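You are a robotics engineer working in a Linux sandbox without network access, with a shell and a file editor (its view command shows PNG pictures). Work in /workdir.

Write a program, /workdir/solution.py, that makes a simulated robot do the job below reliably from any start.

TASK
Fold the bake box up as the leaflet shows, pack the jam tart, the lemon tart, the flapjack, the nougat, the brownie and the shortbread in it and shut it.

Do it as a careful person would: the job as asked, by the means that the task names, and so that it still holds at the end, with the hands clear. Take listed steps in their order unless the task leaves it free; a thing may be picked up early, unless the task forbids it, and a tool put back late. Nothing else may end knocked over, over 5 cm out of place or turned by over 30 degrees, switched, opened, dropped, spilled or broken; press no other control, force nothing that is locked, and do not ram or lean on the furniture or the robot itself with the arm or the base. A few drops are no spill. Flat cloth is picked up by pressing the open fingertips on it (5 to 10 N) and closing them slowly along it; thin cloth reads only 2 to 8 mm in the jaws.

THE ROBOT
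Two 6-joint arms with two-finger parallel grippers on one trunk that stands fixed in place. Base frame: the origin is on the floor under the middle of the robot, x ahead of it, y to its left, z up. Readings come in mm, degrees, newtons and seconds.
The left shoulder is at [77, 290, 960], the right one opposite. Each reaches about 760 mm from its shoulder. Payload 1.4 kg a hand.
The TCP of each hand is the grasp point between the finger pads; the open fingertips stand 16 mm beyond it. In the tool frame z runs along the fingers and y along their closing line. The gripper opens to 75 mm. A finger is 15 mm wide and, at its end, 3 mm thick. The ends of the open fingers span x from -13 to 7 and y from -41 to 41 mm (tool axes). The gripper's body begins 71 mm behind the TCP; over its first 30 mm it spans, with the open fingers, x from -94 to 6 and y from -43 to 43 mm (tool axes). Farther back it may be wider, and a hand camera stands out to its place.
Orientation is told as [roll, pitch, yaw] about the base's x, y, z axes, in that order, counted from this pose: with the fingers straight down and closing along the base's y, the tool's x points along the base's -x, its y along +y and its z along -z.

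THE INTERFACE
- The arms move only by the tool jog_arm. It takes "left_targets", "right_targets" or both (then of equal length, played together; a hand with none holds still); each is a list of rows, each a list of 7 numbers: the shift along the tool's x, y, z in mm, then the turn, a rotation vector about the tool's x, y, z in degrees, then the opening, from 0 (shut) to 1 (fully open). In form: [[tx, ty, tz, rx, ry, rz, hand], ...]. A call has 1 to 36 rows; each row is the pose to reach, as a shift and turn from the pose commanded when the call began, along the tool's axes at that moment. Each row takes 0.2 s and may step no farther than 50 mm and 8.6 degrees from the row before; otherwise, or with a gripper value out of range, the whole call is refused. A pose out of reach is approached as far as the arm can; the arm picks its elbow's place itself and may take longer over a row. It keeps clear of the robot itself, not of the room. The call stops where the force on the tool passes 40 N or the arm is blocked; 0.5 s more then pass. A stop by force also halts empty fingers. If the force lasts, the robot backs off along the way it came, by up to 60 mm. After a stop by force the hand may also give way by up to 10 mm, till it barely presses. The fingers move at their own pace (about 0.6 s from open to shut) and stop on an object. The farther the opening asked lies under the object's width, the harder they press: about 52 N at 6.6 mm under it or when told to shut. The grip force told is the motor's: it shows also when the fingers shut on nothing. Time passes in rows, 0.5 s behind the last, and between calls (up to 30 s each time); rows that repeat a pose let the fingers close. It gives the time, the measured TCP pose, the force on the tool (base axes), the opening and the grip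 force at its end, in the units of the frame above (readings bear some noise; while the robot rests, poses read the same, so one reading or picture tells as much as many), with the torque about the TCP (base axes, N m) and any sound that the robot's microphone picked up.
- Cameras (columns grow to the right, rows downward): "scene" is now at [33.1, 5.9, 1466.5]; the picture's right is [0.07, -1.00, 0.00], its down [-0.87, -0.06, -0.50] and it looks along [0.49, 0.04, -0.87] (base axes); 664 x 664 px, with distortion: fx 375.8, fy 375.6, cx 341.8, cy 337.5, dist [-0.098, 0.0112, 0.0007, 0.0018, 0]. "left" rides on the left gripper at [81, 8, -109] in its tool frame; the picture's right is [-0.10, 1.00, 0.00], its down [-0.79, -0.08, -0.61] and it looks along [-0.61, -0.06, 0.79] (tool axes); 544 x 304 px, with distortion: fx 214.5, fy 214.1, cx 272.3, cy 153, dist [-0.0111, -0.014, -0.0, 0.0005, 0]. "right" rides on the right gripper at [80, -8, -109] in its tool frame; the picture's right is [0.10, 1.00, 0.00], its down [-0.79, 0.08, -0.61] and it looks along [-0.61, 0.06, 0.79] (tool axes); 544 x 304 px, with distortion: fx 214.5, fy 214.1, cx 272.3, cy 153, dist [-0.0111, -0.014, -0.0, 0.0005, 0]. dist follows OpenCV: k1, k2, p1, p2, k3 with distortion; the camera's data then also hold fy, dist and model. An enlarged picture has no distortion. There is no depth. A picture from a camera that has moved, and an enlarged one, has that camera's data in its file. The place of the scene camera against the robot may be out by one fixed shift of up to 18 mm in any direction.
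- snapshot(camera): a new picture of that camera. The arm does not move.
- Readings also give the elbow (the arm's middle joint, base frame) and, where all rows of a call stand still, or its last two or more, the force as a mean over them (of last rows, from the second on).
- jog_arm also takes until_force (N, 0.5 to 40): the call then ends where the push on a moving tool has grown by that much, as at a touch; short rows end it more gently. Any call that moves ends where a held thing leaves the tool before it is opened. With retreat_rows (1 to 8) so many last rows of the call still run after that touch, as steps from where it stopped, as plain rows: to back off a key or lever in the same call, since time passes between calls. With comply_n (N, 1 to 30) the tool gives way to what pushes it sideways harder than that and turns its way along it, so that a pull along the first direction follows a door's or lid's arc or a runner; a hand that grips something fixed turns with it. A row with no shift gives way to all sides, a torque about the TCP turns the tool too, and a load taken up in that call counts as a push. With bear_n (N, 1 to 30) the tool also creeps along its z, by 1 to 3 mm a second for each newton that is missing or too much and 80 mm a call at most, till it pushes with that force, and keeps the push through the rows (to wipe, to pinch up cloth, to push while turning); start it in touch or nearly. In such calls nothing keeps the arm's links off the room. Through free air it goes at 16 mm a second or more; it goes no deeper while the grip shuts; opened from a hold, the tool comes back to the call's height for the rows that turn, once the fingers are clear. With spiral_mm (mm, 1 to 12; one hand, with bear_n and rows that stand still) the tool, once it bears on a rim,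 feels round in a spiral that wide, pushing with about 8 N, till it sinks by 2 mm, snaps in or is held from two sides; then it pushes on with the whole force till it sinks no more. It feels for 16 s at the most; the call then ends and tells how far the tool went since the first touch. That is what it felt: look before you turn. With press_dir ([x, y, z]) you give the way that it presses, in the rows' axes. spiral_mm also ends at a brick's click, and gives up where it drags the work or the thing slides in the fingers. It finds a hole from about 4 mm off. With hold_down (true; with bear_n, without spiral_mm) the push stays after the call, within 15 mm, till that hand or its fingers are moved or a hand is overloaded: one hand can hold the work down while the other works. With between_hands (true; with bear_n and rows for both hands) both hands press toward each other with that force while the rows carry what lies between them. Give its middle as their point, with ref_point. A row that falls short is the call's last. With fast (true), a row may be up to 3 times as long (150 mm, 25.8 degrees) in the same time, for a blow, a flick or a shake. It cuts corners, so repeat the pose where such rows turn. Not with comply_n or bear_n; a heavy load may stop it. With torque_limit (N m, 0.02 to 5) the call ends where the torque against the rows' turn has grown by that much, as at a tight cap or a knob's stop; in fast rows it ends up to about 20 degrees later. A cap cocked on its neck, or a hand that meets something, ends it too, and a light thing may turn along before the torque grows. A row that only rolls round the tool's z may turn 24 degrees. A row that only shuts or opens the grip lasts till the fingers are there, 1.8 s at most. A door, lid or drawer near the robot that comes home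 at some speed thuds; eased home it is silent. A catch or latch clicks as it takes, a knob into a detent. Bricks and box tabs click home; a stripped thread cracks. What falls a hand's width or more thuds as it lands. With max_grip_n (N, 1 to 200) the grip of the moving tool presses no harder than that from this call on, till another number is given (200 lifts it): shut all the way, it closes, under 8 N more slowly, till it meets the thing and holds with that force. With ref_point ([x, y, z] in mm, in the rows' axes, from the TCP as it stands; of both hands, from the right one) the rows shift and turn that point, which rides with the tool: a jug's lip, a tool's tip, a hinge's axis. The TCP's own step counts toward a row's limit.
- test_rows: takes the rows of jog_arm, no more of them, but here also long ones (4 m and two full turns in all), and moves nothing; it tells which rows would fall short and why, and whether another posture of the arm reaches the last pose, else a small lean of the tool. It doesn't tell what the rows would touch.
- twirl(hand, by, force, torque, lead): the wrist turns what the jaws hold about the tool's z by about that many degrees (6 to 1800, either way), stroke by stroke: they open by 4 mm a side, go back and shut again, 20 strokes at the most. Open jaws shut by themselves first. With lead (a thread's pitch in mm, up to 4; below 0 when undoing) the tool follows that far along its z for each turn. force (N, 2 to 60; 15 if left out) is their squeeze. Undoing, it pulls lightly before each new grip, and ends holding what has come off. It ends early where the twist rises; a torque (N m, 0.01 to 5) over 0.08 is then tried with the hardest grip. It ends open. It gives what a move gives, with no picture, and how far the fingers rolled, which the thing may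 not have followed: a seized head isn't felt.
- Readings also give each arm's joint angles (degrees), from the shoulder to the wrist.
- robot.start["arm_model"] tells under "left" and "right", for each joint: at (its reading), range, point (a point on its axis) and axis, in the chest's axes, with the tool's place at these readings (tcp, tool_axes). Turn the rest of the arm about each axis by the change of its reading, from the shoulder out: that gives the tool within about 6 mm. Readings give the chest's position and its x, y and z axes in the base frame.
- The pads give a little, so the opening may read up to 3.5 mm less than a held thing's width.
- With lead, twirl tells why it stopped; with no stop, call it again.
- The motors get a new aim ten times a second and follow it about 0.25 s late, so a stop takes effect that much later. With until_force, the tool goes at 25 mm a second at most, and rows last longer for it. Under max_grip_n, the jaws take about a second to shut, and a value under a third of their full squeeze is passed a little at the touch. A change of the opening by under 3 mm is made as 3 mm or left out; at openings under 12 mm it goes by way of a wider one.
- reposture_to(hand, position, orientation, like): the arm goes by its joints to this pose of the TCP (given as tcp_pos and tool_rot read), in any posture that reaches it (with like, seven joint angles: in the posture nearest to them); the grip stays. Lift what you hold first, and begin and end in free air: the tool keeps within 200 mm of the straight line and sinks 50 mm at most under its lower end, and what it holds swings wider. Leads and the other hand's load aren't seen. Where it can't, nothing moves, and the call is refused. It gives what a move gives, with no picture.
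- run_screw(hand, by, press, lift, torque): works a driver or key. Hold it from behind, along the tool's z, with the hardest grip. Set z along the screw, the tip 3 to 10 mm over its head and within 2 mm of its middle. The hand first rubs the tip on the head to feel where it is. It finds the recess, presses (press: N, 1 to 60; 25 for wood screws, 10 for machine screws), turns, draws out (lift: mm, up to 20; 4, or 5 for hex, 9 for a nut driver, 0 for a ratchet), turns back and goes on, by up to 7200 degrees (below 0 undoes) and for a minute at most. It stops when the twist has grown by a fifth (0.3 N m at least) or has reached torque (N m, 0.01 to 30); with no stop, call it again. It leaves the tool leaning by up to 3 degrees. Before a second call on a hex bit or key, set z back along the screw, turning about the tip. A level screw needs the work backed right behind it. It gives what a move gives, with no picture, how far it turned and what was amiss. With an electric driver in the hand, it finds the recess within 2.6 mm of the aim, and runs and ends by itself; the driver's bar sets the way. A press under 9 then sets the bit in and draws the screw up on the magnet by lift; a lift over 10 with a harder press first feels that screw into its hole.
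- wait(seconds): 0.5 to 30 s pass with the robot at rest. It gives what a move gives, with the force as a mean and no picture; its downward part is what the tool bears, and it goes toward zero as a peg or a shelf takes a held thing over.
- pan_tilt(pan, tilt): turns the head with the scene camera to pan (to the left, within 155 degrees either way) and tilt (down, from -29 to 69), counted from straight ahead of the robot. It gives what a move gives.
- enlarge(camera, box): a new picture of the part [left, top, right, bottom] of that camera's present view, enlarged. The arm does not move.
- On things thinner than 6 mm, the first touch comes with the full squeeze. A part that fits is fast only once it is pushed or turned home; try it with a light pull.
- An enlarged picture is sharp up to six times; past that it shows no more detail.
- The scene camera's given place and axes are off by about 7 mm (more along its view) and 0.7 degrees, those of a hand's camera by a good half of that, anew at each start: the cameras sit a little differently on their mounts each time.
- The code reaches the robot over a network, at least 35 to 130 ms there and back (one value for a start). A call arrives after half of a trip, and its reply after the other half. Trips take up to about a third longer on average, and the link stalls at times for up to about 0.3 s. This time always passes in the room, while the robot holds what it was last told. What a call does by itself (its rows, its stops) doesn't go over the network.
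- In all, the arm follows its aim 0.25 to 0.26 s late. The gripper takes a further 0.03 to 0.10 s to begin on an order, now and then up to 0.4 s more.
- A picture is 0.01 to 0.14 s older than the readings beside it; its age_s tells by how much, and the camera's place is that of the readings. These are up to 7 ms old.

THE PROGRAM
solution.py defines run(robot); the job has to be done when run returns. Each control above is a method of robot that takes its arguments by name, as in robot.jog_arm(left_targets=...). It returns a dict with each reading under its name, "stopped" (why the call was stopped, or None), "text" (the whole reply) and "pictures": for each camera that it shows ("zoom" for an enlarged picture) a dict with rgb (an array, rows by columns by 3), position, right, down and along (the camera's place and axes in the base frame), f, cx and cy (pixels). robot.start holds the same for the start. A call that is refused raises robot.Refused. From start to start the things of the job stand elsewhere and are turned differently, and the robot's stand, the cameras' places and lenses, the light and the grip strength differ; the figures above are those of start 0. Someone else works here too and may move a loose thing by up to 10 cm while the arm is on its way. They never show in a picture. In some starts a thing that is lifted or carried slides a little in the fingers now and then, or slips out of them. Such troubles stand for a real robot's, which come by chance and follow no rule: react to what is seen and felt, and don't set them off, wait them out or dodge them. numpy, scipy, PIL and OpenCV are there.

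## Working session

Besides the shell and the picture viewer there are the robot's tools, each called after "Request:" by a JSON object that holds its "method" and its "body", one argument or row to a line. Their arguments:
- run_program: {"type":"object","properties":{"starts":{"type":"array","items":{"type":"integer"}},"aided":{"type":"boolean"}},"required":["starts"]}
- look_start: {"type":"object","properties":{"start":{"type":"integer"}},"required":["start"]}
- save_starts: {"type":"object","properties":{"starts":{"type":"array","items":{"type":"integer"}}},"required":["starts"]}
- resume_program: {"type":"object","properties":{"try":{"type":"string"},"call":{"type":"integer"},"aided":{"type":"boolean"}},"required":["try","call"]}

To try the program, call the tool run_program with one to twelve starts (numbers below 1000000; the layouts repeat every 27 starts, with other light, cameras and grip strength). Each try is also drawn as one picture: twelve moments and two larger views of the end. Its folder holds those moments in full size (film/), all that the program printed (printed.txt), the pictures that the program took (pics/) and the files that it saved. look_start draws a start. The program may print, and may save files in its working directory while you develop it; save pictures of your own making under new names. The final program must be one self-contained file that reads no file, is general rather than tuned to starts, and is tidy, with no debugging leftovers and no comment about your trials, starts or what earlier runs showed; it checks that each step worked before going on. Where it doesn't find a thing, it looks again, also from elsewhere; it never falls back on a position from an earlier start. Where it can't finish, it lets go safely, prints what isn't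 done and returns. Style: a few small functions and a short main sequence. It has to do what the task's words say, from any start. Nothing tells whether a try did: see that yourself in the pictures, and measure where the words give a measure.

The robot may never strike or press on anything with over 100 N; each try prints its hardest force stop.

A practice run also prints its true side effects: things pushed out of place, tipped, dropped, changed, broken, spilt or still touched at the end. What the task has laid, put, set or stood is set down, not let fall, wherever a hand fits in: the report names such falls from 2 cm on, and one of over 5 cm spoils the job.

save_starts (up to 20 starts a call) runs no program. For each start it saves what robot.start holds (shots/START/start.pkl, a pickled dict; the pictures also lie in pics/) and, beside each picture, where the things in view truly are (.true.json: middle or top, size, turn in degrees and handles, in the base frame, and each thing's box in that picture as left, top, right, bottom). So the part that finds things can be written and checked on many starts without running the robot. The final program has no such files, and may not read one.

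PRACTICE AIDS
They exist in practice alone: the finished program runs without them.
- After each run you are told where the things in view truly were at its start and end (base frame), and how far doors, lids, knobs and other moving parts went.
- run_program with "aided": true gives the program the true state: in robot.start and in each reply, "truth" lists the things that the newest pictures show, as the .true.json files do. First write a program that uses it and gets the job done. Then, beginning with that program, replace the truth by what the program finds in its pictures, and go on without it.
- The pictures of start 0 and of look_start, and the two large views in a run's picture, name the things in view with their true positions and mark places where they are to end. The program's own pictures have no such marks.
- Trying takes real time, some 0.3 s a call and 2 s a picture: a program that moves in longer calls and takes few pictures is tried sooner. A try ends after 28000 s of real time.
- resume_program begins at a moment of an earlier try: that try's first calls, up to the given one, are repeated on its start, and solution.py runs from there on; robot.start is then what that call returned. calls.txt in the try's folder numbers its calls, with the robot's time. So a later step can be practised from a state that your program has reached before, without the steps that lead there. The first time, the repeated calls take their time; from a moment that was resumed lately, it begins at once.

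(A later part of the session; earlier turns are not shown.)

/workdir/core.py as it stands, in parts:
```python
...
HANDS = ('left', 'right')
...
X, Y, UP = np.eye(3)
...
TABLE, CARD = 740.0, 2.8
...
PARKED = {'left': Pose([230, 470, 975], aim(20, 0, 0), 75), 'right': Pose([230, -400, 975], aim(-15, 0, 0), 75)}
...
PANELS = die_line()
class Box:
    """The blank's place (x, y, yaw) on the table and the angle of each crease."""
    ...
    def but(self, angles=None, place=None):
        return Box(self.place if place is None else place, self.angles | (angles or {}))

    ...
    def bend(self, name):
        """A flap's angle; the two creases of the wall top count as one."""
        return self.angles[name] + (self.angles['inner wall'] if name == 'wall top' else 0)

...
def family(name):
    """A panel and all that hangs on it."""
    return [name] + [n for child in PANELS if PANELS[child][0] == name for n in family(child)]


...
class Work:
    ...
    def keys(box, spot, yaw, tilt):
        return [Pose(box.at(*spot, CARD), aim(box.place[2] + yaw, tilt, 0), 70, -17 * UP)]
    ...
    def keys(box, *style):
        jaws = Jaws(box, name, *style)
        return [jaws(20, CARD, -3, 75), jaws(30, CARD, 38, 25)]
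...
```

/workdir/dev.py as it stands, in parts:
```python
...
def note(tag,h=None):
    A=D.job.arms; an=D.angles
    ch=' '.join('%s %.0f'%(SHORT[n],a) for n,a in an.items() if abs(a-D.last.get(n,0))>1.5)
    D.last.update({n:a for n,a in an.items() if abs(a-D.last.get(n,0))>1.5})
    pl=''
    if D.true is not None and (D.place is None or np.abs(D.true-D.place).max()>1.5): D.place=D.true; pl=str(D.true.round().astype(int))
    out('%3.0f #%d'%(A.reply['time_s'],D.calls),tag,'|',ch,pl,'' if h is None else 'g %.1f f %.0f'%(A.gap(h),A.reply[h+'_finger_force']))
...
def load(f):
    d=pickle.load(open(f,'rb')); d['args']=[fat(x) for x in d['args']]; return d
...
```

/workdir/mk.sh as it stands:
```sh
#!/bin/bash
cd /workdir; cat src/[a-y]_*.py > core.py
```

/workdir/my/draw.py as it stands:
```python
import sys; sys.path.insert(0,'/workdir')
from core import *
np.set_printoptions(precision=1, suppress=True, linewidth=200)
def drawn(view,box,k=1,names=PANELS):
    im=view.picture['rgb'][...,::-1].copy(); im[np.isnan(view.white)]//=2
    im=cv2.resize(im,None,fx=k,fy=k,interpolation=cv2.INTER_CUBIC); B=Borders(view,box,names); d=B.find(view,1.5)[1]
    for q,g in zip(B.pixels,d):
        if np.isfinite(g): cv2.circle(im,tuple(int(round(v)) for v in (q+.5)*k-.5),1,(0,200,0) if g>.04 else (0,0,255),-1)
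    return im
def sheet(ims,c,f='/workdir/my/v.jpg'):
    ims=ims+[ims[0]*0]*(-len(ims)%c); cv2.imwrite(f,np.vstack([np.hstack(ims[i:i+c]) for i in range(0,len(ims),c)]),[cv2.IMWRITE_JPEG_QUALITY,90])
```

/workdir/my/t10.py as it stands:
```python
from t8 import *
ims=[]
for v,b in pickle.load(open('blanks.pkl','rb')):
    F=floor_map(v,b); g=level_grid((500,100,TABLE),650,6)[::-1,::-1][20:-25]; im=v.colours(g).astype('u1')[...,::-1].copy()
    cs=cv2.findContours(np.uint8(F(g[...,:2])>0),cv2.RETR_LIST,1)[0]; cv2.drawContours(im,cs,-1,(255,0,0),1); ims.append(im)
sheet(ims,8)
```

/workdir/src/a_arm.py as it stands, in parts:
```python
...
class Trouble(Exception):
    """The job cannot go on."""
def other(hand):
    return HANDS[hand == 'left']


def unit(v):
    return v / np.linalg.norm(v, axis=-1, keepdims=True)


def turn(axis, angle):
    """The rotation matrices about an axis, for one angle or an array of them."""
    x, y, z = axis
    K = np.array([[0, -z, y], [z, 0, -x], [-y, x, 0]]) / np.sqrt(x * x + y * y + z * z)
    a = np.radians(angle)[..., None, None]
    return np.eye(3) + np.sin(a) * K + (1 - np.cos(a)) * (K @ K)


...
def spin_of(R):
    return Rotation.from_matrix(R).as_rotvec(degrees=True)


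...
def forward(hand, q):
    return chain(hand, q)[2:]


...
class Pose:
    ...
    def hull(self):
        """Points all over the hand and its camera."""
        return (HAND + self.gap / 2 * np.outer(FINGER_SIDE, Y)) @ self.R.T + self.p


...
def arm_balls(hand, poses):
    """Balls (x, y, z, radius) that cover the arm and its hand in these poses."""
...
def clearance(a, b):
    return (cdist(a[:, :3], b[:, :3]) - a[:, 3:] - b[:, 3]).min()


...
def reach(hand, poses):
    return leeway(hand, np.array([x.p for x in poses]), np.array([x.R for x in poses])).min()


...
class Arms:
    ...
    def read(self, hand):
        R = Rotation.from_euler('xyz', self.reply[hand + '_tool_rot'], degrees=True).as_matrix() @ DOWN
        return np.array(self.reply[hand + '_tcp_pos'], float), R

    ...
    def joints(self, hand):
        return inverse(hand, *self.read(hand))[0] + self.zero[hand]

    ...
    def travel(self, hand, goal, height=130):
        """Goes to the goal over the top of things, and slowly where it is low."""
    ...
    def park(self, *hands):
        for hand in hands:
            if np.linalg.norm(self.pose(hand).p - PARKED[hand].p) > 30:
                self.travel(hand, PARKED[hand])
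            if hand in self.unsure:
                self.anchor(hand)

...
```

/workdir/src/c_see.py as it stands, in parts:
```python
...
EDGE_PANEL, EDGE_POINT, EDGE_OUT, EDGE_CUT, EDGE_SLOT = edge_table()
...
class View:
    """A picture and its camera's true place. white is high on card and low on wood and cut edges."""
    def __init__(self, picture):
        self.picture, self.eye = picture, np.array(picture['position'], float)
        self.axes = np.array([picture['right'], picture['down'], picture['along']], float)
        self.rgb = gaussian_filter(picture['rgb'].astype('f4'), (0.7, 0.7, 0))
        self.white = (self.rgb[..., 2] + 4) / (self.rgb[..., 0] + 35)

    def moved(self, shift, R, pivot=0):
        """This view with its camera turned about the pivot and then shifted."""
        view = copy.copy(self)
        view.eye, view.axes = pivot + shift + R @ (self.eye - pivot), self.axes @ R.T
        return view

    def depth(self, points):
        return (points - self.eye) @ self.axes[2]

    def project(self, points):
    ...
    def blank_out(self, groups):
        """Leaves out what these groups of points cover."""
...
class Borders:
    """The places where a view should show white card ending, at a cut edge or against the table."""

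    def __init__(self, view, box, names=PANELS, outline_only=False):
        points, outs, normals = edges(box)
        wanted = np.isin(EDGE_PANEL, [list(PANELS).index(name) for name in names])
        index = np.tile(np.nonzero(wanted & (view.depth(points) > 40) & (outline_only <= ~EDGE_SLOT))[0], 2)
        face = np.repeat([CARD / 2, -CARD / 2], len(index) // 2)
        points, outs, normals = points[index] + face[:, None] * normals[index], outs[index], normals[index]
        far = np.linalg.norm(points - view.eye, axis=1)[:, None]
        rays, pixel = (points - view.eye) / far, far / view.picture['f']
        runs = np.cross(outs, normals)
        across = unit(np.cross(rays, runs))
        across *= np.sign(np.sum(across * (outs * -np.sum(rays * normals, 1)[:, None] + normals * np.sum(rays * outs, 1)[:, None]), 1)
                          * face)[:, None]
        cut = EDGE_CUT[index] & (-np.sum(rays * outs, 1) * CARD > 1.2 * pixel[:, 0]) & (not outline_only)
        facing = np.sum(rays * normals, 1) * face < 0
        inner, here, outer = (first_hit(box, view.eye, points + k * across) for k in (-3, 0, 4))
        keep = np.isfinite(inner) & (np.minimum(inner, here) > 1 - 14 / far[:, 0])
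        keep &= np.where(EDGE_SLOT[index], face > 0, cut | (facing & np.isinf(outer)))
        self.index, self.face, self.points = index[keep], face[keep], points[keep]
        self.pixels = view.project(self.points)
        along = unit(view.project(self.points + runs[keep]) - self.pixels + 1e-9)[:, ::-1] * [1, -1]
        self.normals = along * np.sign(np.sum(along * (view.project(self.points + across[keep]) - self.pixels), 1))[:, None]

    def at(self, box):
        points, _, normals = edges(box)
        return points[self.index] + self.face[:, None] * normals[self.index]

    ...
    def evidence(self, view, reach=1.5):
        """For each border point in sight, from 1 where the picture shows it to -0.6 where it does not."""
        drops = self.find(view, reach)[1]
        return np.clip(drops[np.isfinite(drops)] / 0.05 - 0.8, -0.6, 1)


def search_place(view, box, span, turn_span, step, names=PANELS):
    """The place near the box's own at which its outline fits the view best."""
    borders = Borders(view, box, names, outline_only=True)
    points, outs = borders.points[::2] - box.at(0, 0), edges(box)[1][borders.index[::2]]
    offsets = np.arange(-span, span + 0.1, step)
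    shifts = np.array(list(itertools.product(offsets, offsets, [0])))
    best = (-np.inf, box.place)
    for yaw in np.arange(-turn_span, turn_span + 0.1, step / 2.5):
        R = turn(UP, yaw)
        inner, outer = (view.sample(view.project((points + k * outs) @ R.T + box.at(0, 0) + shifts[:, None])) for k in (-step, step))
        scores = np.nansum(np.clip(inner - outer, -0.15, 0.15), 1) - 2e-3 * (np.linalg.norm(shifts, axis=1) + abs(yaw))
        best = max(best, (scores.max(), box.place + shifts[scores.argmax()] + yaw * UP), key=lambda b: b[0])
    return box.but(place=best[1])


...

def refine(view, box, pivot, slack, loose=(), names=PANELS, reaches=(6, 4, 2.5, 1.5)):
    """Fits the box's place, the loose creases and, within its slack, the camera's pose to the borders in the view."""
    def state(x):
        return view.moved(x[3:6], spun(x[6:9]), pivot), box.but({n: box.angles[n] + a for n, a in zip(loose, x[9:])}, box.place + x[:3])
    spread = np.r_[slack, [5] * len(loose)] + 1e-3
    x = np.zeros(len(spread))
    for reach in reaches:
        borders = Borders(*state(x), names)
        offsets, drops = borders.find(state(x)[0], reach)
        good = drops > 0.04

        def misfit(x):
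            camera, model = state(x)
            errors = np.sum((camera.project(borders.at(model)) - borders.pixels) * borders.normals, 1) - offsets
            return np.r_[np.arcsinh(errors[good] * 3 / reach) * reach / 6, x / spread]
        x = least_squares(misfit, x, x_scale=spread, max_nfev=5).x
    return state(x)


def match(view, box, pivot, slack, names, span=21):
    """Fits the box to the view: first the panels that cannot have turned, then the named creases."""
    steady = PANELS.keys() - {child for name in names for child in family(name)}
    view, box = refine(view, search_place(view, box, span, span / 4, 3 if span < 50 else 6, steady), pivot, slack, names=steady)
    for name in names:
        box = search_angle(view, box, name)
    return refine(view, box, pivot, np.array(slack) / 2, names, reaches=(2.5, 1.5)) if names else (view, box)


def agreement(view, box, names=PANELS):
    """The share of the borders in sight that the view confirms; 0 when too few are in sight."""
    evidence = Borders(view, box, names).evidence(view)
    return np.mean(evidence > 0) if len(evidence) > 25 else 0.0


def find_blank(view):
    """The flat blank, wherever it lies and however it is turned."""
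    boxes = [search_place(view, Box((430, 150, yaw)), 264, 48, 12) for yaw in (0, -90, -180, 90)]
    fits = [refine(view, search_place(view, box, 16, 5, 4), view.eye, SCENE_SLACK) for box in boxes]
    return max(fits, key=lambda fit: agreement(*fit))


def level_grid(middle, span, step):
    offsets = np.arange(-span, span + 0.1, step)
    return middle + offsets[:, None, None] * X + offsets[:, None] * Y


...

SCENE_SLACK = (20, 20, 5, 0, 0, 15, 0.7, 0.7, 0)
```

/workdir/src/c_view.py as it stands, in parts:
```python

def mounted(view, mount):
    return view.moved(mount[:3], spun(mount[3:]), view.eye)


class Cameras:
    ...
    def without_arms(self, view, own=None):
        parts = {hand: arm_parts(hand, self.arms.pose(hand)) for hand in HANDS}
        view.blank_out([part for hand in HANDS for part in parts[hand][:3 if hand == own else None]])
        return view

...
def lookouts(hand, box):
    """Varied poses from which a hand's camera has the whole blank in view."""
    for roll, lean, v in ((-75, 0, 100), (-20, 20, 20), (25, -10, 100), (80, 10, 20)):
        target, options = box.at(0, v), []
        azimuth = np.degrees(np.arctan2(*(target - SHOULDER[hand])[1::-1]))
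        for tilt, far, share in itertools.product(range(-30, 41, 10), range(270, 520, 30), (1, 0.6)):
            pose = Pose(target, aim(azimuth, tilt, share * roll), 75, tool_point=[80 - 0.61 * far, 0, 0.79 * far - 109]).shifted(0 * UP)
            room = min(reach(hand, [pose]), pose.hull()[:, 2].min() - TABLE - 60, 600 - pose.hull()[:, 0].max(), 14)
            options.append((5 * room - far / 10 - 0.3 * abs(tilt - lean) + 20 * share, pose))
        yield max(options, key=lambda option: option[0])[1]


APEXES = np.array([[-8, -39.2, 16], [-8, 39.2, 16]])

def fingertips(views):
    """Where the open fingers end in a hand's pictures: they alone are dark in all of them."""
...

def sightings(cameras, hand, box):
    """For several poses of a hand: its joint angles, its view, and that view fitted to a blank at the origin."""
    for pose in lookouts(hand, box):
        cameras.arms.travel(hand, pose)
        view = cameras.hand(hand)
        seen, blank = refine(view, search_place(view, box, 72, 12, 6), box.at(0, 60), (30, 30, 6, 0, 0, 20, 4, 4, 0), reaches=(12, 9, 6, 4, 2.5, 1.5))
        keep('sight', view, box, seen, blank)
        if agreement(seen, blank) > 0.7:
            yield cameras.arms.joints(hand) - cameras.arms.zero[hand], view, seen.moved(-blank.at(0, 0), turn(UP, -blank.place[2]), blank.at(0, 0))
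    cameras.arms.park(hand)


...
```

```bash
cd /workdir; sed -i 's/\[\[-8, -39.2, 16\], \[-8, 39.2, 16\]\]/[[5, -39.2, 16], [5, 39.2, 16]]/' src/c_view.py; ./mk.sh; cd my; python3 t13.py | cut -c1-10,30-; cat > t15.py <<'EOF'
from draw import *
from dev import load
import glob
ims=[]
for a in sys.argv[1:]:
    r,s,n=a.split(':'); f=glob.glob('/workdir/runs/%03d_start%s/%03d_*.pkl'%(int(r),s,int(n)))[0]; d=load(f)
    im=drawn(*d['args'][2:4]); ims.append(cv2.resize(im,(544,304)) if im.shape[0]==304 else np.pad(im:=cv2.resize(im,None,fx=(k:=min(304/im.shape[0],544/im.shape[1])),fy=k,interpolation=cv2.INTER_AREA),((0,304-im.shape[0]),(0,544-im.shape[1]),(0,0))))
sheet(ims,min(3,len(ims)))
EOF
python3 t15.py 63:4:15 63:22:12 63:24:10 63:4:4 63:2:4 63:22:5
```

```text
_start1 l  ] mount [-0.3  7.3 -1.3] [ 0.4  6.7 -0.2] zero [ 0.4  0.4 -0.7  1.1 -0.9 -0.8] rms 0.5 0.5
_start1 r ount [ 0.1 -1.8  0.5] [ 0.6  0.4 -0.8] zero [-1.3  1.3 -1.   2.8  0.9  0.1] rms 0.4 0.5
start12 l  ] mount [-5.7 -1.6  3.1] [-5.6 -2.  10. ] zero [-0.1  0.9 -1.1  1.2  1.1 -0.5] rms 0.4 0.4
start16 l ount [ 4.3 -2.3 -1.5] [ 5.5 -1.6 -2.3] zero [-0.2  1.2 -1.8  2.4  0.5  0.9] rms 0.5 0.5
start16 r ount [-4.4 -0.2  0.8] [-5.1  0.2  5.8] zero [-0.1 -0.3  1.  -1.1  0.8  1.3] rms 0.3 0.4
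start19 l 9] mount [-0.7 -1.8  2.3] [-1.3 -1.8  6.3] zero [ 0.5 -0.2  0.4 -0.3 -1.5  1.8] rms 0.3 0.3
start19 r ount [-2.3 -4.3 -1.1] [-1.8 -4.3 -1.9] zero [-0.1  0.   0.8  0.1 -0.9  0.2] rms 0.3 0.3
_start2 l 3] mount [ 0.3 -1.  -0.1] [ 2.  -0.9  6.9] zero [-0.2  1.7 -2.   2.7  1.  -0.1] rms 0.5 0.5
start21 l ount [-2.5 -1.4  4.7] [-3.3 -1.2  7.3] zero [-0.4 -1.3  1.4 -1.7  0.1  0.2] rms 0.4 0.4
start21 r 5] mount [-2.2  0.1  1.2] [-3.2  0.5  5.1] zero [ 1.  -0.3  1.3 -2.3 -1.3  1.6] rms 0.3 0.3
start22 l ount [-0.8  3.   5.2] [-2.7  2.9  6.9] zero [ 1.3 -2.4  3.  -3.6 -0.6 -2.7] rms 0.6 0.6
start22 r ount [-9.1 -6.4  3.6] [-9.5 -3.2  4.6] zero [-0.8  1.1  0.3  0.3  0.7 -3. ] rms 0.3 0.4
start24 l ount [ 2.7  4.6 -4.3] [ 2.5  5.  -7. ] zero [ 0.1  0.5 -0.6  0.6  0.5 -1.9] rms 0.6 0.5
start24 r ount [-4.4  3.   1.6] [-4.6  2.2 -1.6] zero [-0.3  0.2  0.5  0.9 -1.8  4.4] rms 0.5 0.5
start25 l 3] mount [-8.8  3.1  5.1] [-6.8  4.4  6.2] zero [ 0.2  2.7 -3.   3.9 -1.2 -1.5] rms 0.7 0.7
_start4 l ount [-6.4 -1.5  2.9] [0.4 1.8 1.2] zero [-0.5 -0.8  0.7 -0.7  3.   4. ] rms 1.7 2.0
_start4 r  ] mount [ 2.6 -1.4 -3.5] [ 1.6 -1.  -5.4] zero [ 1.  -0.6  1.3 -2.4 -0.5 -2.7] rms 0.5 0.4
_start6 l ount [-6.8 -1.  -1.3] [-5.7 -0.7  5.4] zero [-0.7  1.3 -1.9  2.4  1.   3.4] rms 0.4 0.5
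_start6 r ount [-6.9 -0.2  2.6] [-5.6  0.2  2.3] zero [ 0.5  1.1 -0.7  1.3 -2.7  0.3] rms 0.4 0.5
_start7 l  ] mount [ 7.3 -0.3  1.6] [ 6.1  0.1 -1.7] zero [ 0.1 -2.6  3.8 -4.4 -0.6  2.5] rms 0.4 0.4
```

View /workdir/my/v.jpg

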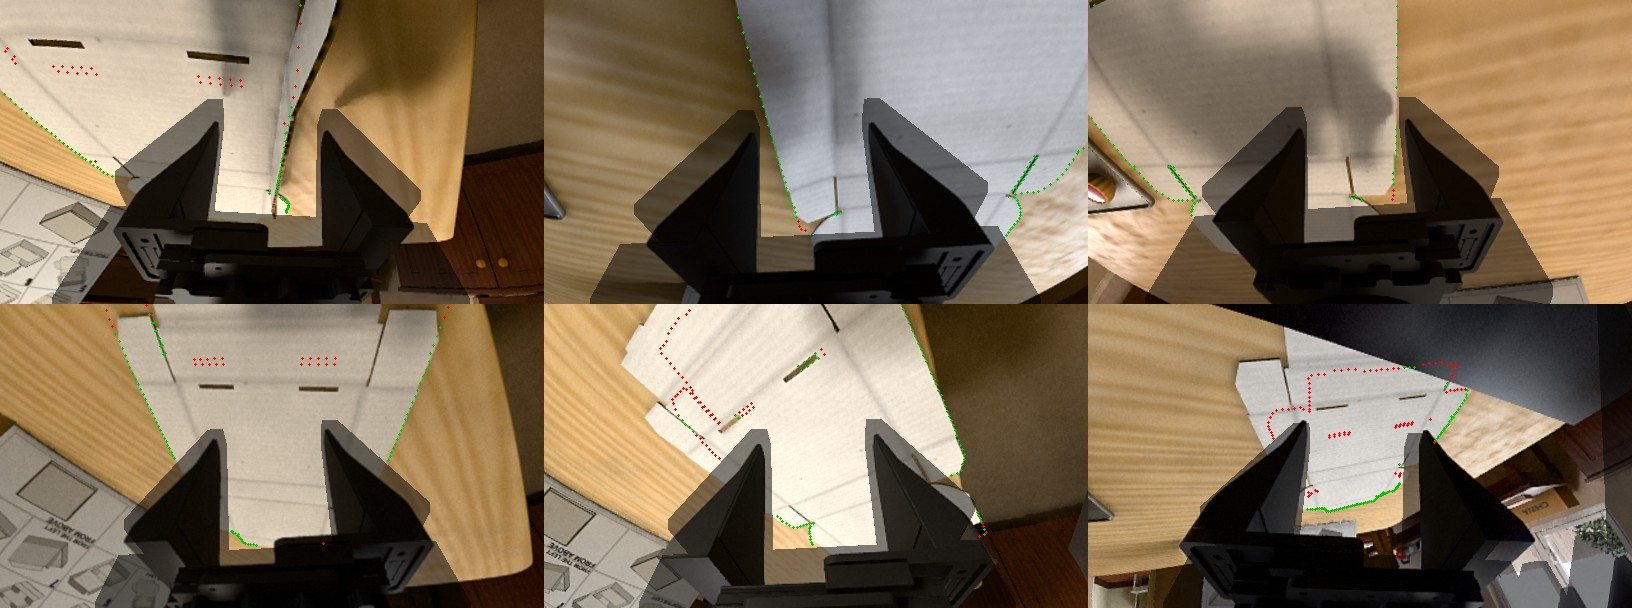

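```bash
cd /workdir; python3 - <<'EOF'
s=open('src/c_see.py').read()
s=s.replace("def __init__(self, view, box, names=PANELS, outline_only=False):","def __init__(self, view, box, names=PANELS):")
s=s.replace(" & (outline_only <= ~EDGE_SLOT))[0], 2)",")[0], 2)").replace(" & (not outline_only)","")
a=s.index("        self.index, self.face, self.points = index[keep]"); b=s.index("    def at(self, box):")
s=s[:a]+'''        pixels = view.project(points)
        spacing = view.project(points + 6 * runs) - pixels + 1e-9
        keep &= index % np.ceil(4 / np.linalg.norm(spacing, axis=1)) == 0
        normals = unit(spacing)[:, ::-1] * [1, -1]
        normals *= np.sign(np.sum(normals * (view.project(points + across) - pixels), 1))[:, None]
        self.index, self.face, self.points, self.pixels, self.normals = (x[keep] for x in (index, face, points, pixels, normals))

'''+s[b:]
a=s.index("def search_place("); b=s.index("def refine(")
s=s[:a]+'''def edge_maps(view, radius):
    """For eight directions, how clearly the whiteness drops that way within the radius of each pixel."""
    slopes, disc = np.gradient(gaussian_filter(view.white, 0.8)), cv2.getStructuringElement(cv2.MORPH_ELLIPSE, (2 * radius + 1,) * 2)
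    drops = [2.5 * (np.cos(a) * slopes[1] + np.sin(a) * slopes[0]) - 1.5 * np.hypot(*slopes) for a in np.arange(8) * np.pi / 4]
    maps = [cv2.blur(cv2.dilate(np.clip(np.nan_to_num(drop) / 0.025 - 0.3, 0, 1).astype('f4'), disc), (radius | 1,) * 2) for drop in drops]
    return np.pad(np.where(np.isnan(view.white), 0.4, maps), ((0, 0), (1, 1), (1, 1)), constant_values=0.4)


def likely_places(view, box, span, turn_span, names):
    """The box at the places near its own that fit the view, best first."""
    borders, step, middle = Borders(view, box, names), np.clip(span / 9, 3, 12), box.at(0, 0)
    maps = edge_maps(view, int(0.8 * step * view.picture['f'] / np.linalg.norm(middle - view.eye)) + 1)
    shifts, scores, places = level_grid(0, span, step).reshape(-1, 3), [], []
    for yaw in np.arange(-turn_span, turn_span + 0.1, step / 2.5):
        pixels = view.project((borders.points - middle) @ turn(UP, yaw).T + middle + shifts[:, None])
        column, row = np.moveaxis(np.clip(pixels + 1.5, 0, np.array(maps.shape[:0:-1]) - 1).astype(int), -1, 0)
        way = np.round((np.degrees(np.arctan2(*borders.normals.T[::-1])) - yaw) / 45).astype(int) % 8
        scores += list(maps[way, row, column].sum(1) - 2 * np.linalg.norm(shifts, axis=1) / span)
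        places += list(box.place + shifts + yaw * UP)
    scores, places = np.array(scores), np.array(places)
    for _ in range(4):
        yield box.but(place=places[scores.argmax()])
        scores[np.linalg.norm((places - places[scores.argmax()]) * [1, 1, 2], axis=1) < 3.5 * step] = -np.inf


def search_angle(view, box, name):
    """The angle of a crease that fits the view best. Either of the wall top's two creases may take the bend."""
    options = [{name: angle} for angle in np.arange(-46 if 'ear' in name else 0, 122, 2.0)]
    if name == 'wall top':
        options = [{name: share * angle, 'inner wall': (1 - share) * angle} for share in (0, 0.5, 1) for angle in np.arange(0, 182, 3.0)
                   if angle < 110 or share == 0.5]
    return max(map(box.but, options), key=lambda b: Borders(view, b, family(name)).evidence(view).sum() - 0.03 * abs(b.bend(name) - box.bend(name)))


'''+s[b:]
a=s.index("def match("); b=s.index("def agreement(")
s=s[:a]+'''def match(view, box, pivot, slack, names=(), span=24, turn_span=6):
    """Fits the box to the view: first the panels that cannot have turned, then the named creases."""
    steady, fits = PANELS.keys() - {child for name in names for child in family(name)}, []
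    for guess in likely_places(view, box, span, turn_span, steady):
        fit = refine(view, guess, pivot, slack, names=steady, reaches=(12, 8) * (span > 50) + (6, 4, 2.5, 1.5))
        fits.append((agreement(*fit, steady), fit))
        if fits[-1][0] > 0.9:
            break
    view, box = max(fits, key=lambda fit: fit[0])[1]
    for name in names:
        box = search_angle(view, box, name)
    return refine(view, box, pivot, np.array(slack) / 2, names, reaches=(2.5, 1.5)) if names else (view, box)


'''+s[b:]
a=s.index("def find_blank("); b=s.index("def level_grid(")
s=s[:a]+s[b:]
s=s.replace("\n\nSCENE_SLACK = (20, 20, 5, 0, 0, 15, 0.7, 0.7, 0)\n","").replace("if len(evidence) > 25 else","if len(evidence) > 15 else")
open('src/c_see.py','w').write(s)

s=open('src/c_view.py').read()
s=s.replace("for part in parts[hand][:3 if hand == own else None]])","for part in parts[hand][:3 if hand == own else None]] + BOARD)")
s=s.replace('''

def mounted(''','''

BOARD = [level_grid((x, y, 880), 55, 55) for x in (5, 115) for y in range(-385, 386, 110)]


def mounted(''',1)
a=s.index("def sightings(")
s=s[:a]+'''def sightings(cameras, box):
    """Views of the blank from several poses of each hand, with the hand and its joints' readings."""
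    for hand in HANDS:
        for pose in lookouts(hand, box):
            cameras.arms.travel(hand, pose)
            yield cameras.hand(hand), hand, cameras.arms.joints(hand) - cameras.arms.zero[hand]
        cameras.arms.park(hand)


def calibration(sights, box):
    """The blank at its true place, and for each hand the joints' zero errors and the camera's mount."""
    tips = {hand: fingertips([view for view, h, _ in sights if h == hand]) for hand in HANDS}
    spread = np.r_[15, 15, 1, np.tile([1.2, 1.5, 1.5, 2.5, 2, 2.5, 6, 6, 6, 0.4, 0.4, 0.4], 2)]

    def unpacked(x):
        return box.but(place=box.place + x[:3]), dict(zip(HANDS, x[3:].reshape(2, 2, 6)))

    def expected(errors, view, hand, joints):
        return mounted(view.in_tool, errors[hand][1]).moved(*forward(hand, joints + errors[hand][0]))

    def misfit(x):
        (blank, errors), terms = unpacked(x), [x / spread]
        for sight, seen, there in fits:
            told, true = expected(errors, *sight), seen.along_with(there, blank)
            terms += [(true.eye - told.eye + 100 * (true.axes[2] - told.axes[2])) / 2, spin_of(true.axes.T @ told.axes) / 0.5]
        return np.concatenate(terms + [(mounted(view.in_tool, errors[h][1]).project(APEXES) - tips[h]).ravel() / 1.4 for view, h, _ in sights])
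    x, fits = np.zeros(27), []
    for span in (72, 54, 24):
        x = least_squares(misfit, x, x_scale=spread, loss='cauchy', f_scale=3).x
        (blank, errors), fits = unpacked(x), []
        for sight in sights:
            view = expected(errors, *sight)
            view.white = sight[0].white
            seen, there = match(view, blank, blank.at(0, 60), np.array([30, 30, 6, 0, 0, 20, 4, 4, 0]) * span / 72, (), span, span / 6)
            fits += [(sight, seen, there)] * int(agreement(seen, there) > 0.8)
    if min(sum(sight[1] == hand for sight, _, _ in fits) for hand in HANDS) < 2:
        raise Trouble('a hand camera does not see the blank')
    x = least_squares(misfit, x, x_scale=spread, loss='cauchy', f_scale=3).x
    note('cal %s rms %.2f' % (len(fits), np.sqrt(np.mean(misfit(x)[27:] ** 2))))
    return unpacked(x)
'''
s=s.replace("room = min(reach(hand, [pose]), pose.hull()[:, 2].min() - TABLE - 60, 600 - pose.hull()[:, 0].max(), 14)",
"room = min(reach(hand, [pose]), pose.hull()[:, 2].min() - TABLE - 60, 600 - pose.hull()[:, 0].max(),\n                       clearance(arm_balls(hand, [pose]), idle) - 60, 14)")
s=s.replace('''    for roll, lean, v in ((-75''','''    idle = arm_balls(other(hand), [PARKED[other(hand)]])
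    for roll, lean, v in ((-75''').replace("range(270, 520, 30)","range(300, 520, 40)")
open('src/c_view.py','w').write(s)
s=open('src/c_see.py').read()
s=s.replace('''    def depth(self, points):''','''    def along_with(self, old, new):
        """This view, moved as a box moves from its old place to its new one."""
        return self.moved(new.at(0, 0) - old.at(0, 0), turn(UP, new.place[2] - old.place[2]), old.at(0, 0))

    def depth(self, points):''')
open('src/c_see.py','w').write(s)
EOF
./mk.sh; cd my; cat > t13.py <<'EOF'
from draw import *
from dev import load
import glob,core,time
from multiprocessing import Pool
core.note=lambda t:print(t,end=' ')
def f(r):
    D=[load(f) for f in sorted(glob.glob(r+'/*sight.pkl'))]; v=load(r+'/000_blank.pkl')['args'][0]; w=v.white; v=View(v.picture); v.white=w; v.blank_out(BOARD); t=time.time()
    seen,b=match(v,Box((430,150,0)),v.eye,(20,20,5,0,0,15,.7,.7,0),(),264,180); print(r[-7:],'%.2f %.0fs'%(agreement(seen,b),time.time()-t),b.place-D[0]['true'][:3],end=' ')
    if len(D)==8:
        for d in D: d['args'][0].blank_out(BOARD)
        t=time.time(); b2,e=calibration([(d['args'][0],HANDS[i//4],d['q'][HANDS[i//4]]) for i,d in enumerate(D)],b); print(b2.place-D[0]['true'][:3],'%.0fs'%(time.time()-t),end='')
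    print(flush=True); return seen,b
import pickle; pickle.dump(Pool(2).map(f,sorted(glob.glob('/workdir/runs/063*'))),open('blanks.pkl','wb'))
EOF
python3 t13.py; sed -i 's/sheet(ims,8)/sheet(ims,4)/; s/650,6)\[::-1,::-1\]\[20:-25\]/650,3.5)[::-1,::-1][40:-50]/; s/^    cs=/    im[np.isnan(v.sample(v.project(g)))]\/\/=2; cs=/' t10.py; python3 t10.py
```

```text
start16 0.19 5s [-143.5 -308.5  192.7] _start2 0.34 5s [-145.4 -257.7   34.6] 
_start1 0.19 5s [ -72.1 -290.2   79.5] start22 0.18 4s [ 118.3 -220.8  165.8] start25 0.29 5s [-148.4 -289.    82.8] 
start21 0.36 5s [-118.5 -214.   172.6] _start6 0.37 4s [-395.    68.3  -29.7] _start4 0.29 5s [-198.8 -222.4  -92.3] multiprocessing.pool.RemoteTraceback: 
"""
Traceback (most recent call last):
  File "/workdir/my/t13.py", line 11, in f
    t=time.time(); b2,e=calibration([(d['args'][0],HANDS[i//4],d['q'][HANDS[i//4]]) for i,d in enumerate(D)],b); print(b2.place-D[0]['true'][:3],'%.0fs'%(time.time()-t),end='')
                        ~~~~~~~~~~~^^^^^^^^^^^^^^^^^^^^^^^^^^^^^^^^^^^^^^^^^^^^^^^^^^^^^^^^^^^^^^^^^^^^^^^^^^^^
  File "/workdir/core.py", line 704, in calibration
    raise Trouble('a hand camera does not see the blank')
core.Trouble: a hand camera does not see the blank
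"""

The above exception was the direct cause of the following exception:

Traceback (most recent call last):
  File "/workdir/my/t13.py", line 13, in <module>
    import pickle; pickle.dump(Pool(2).map(f,sorted(glob.glob('/workdir/runs/063*'))),open('blanks.pkl','wb'))
                               ~~~~~~~~~~~^^^^^^^^^^^^^^^^^^^^^^^^^^^^^^^^^^^^^^^^^^^
core.Trouble: a hand camera does not see the blank
/workdir/core.py:587: RuntimeWarning: overflow encountered in multiply
  return 4 * (cv2.distanceTransform(np.uint8(mask), cv2.DIST_L2, 5) - cv2.distanceTransform(np.uint8(~mask), cv2.DIST_L2, 5))
```

View /workdir/my/v.jpg

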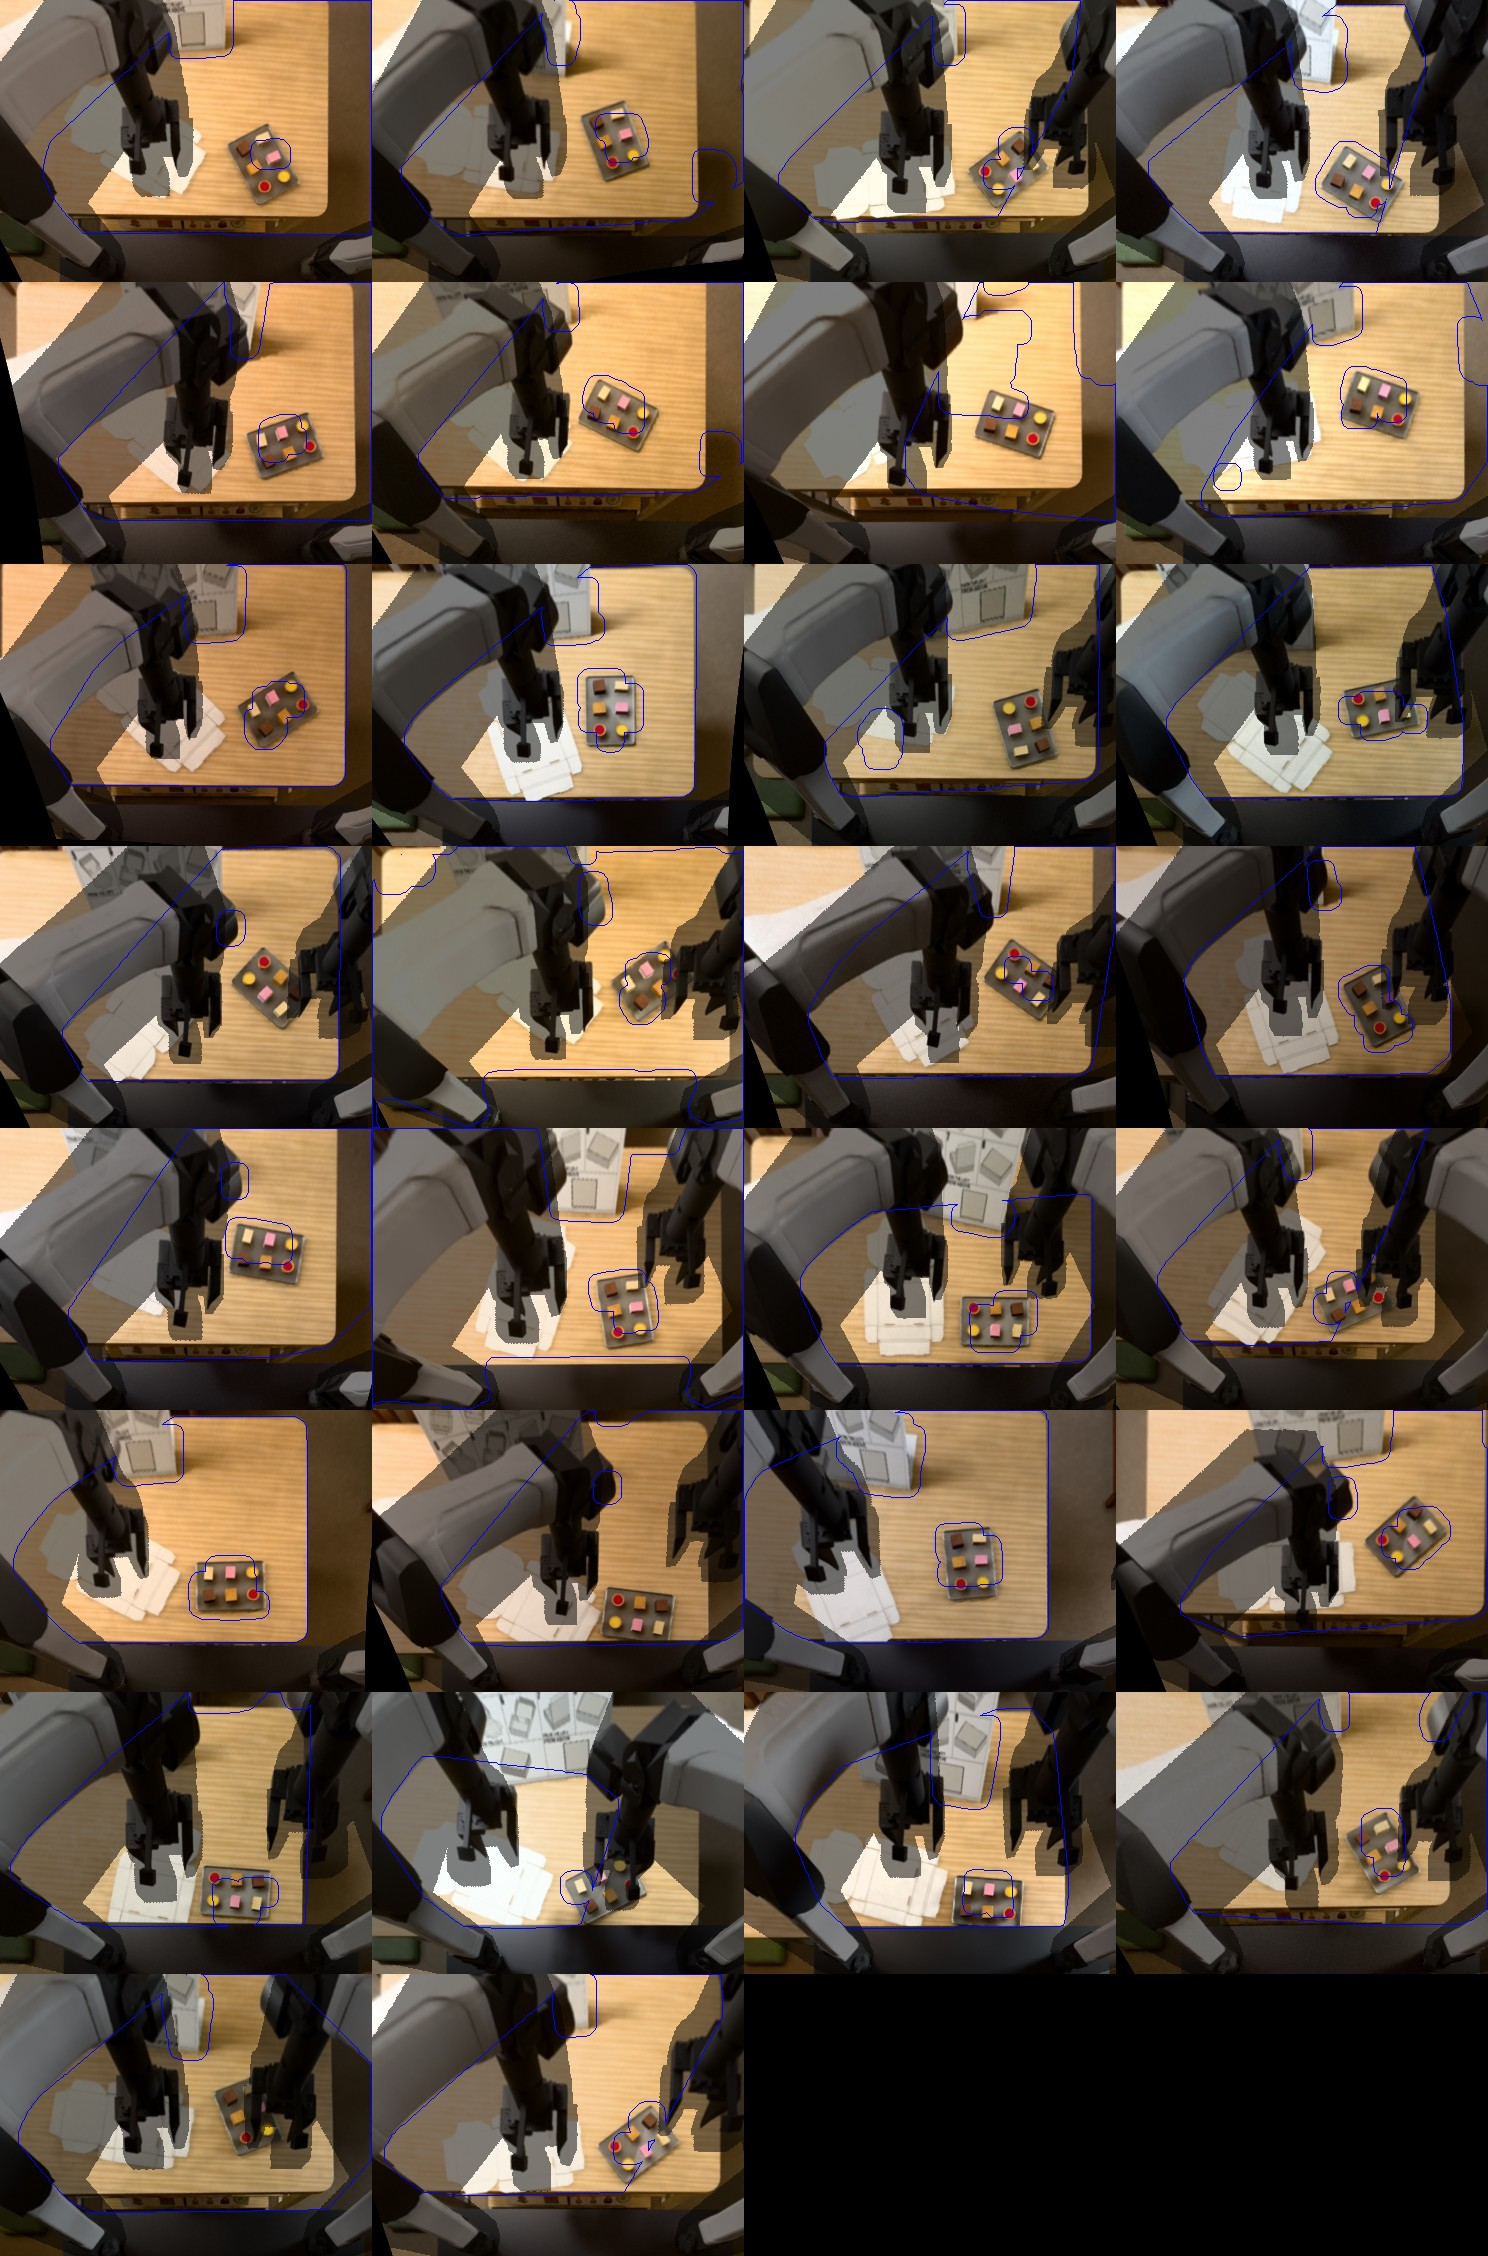

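```bash
cd /workdir && ls && wc -l src/*.py dev.py solution.py && cat mk.sh && cat solution.py
```

```text
__pycache__
core.py
dev.py
lib.py
mk.sh
mont.py
my
pics
runs
shots
solution.py
src
start0
vis.py
  287 src/a_arm.py
   88 src/b_box.py
  225 src/c_see.py
  107 src/c_view.py
  126 src/d_plan.py
  220 src/e_fold.py
   57 src/f_pack.py
   99 src/g_shut.py
  102 src/h_job.py
   54 dev.py
   10 solution.py
 1375 total
#!/bin/bash
cd /workdir; cat src/[a-y]_*.py > core.py
import sys; sys.path.insert(0,'/workdir')
from dev import *
def run(robot):
    job=begin(robot); A=job.arms
    try:
        job.get_ready(); out(job.box.place-D.true[:3],A.zero,job.cameras.mounts)
        name=max(('left side','right side'),key=lambda n:plan_here(flap_work(job.box,n),job.box)[0])
        fold_flap(job,name,146,85)
        job.survey(name)
    except Trouble as e: note(str(e))
```

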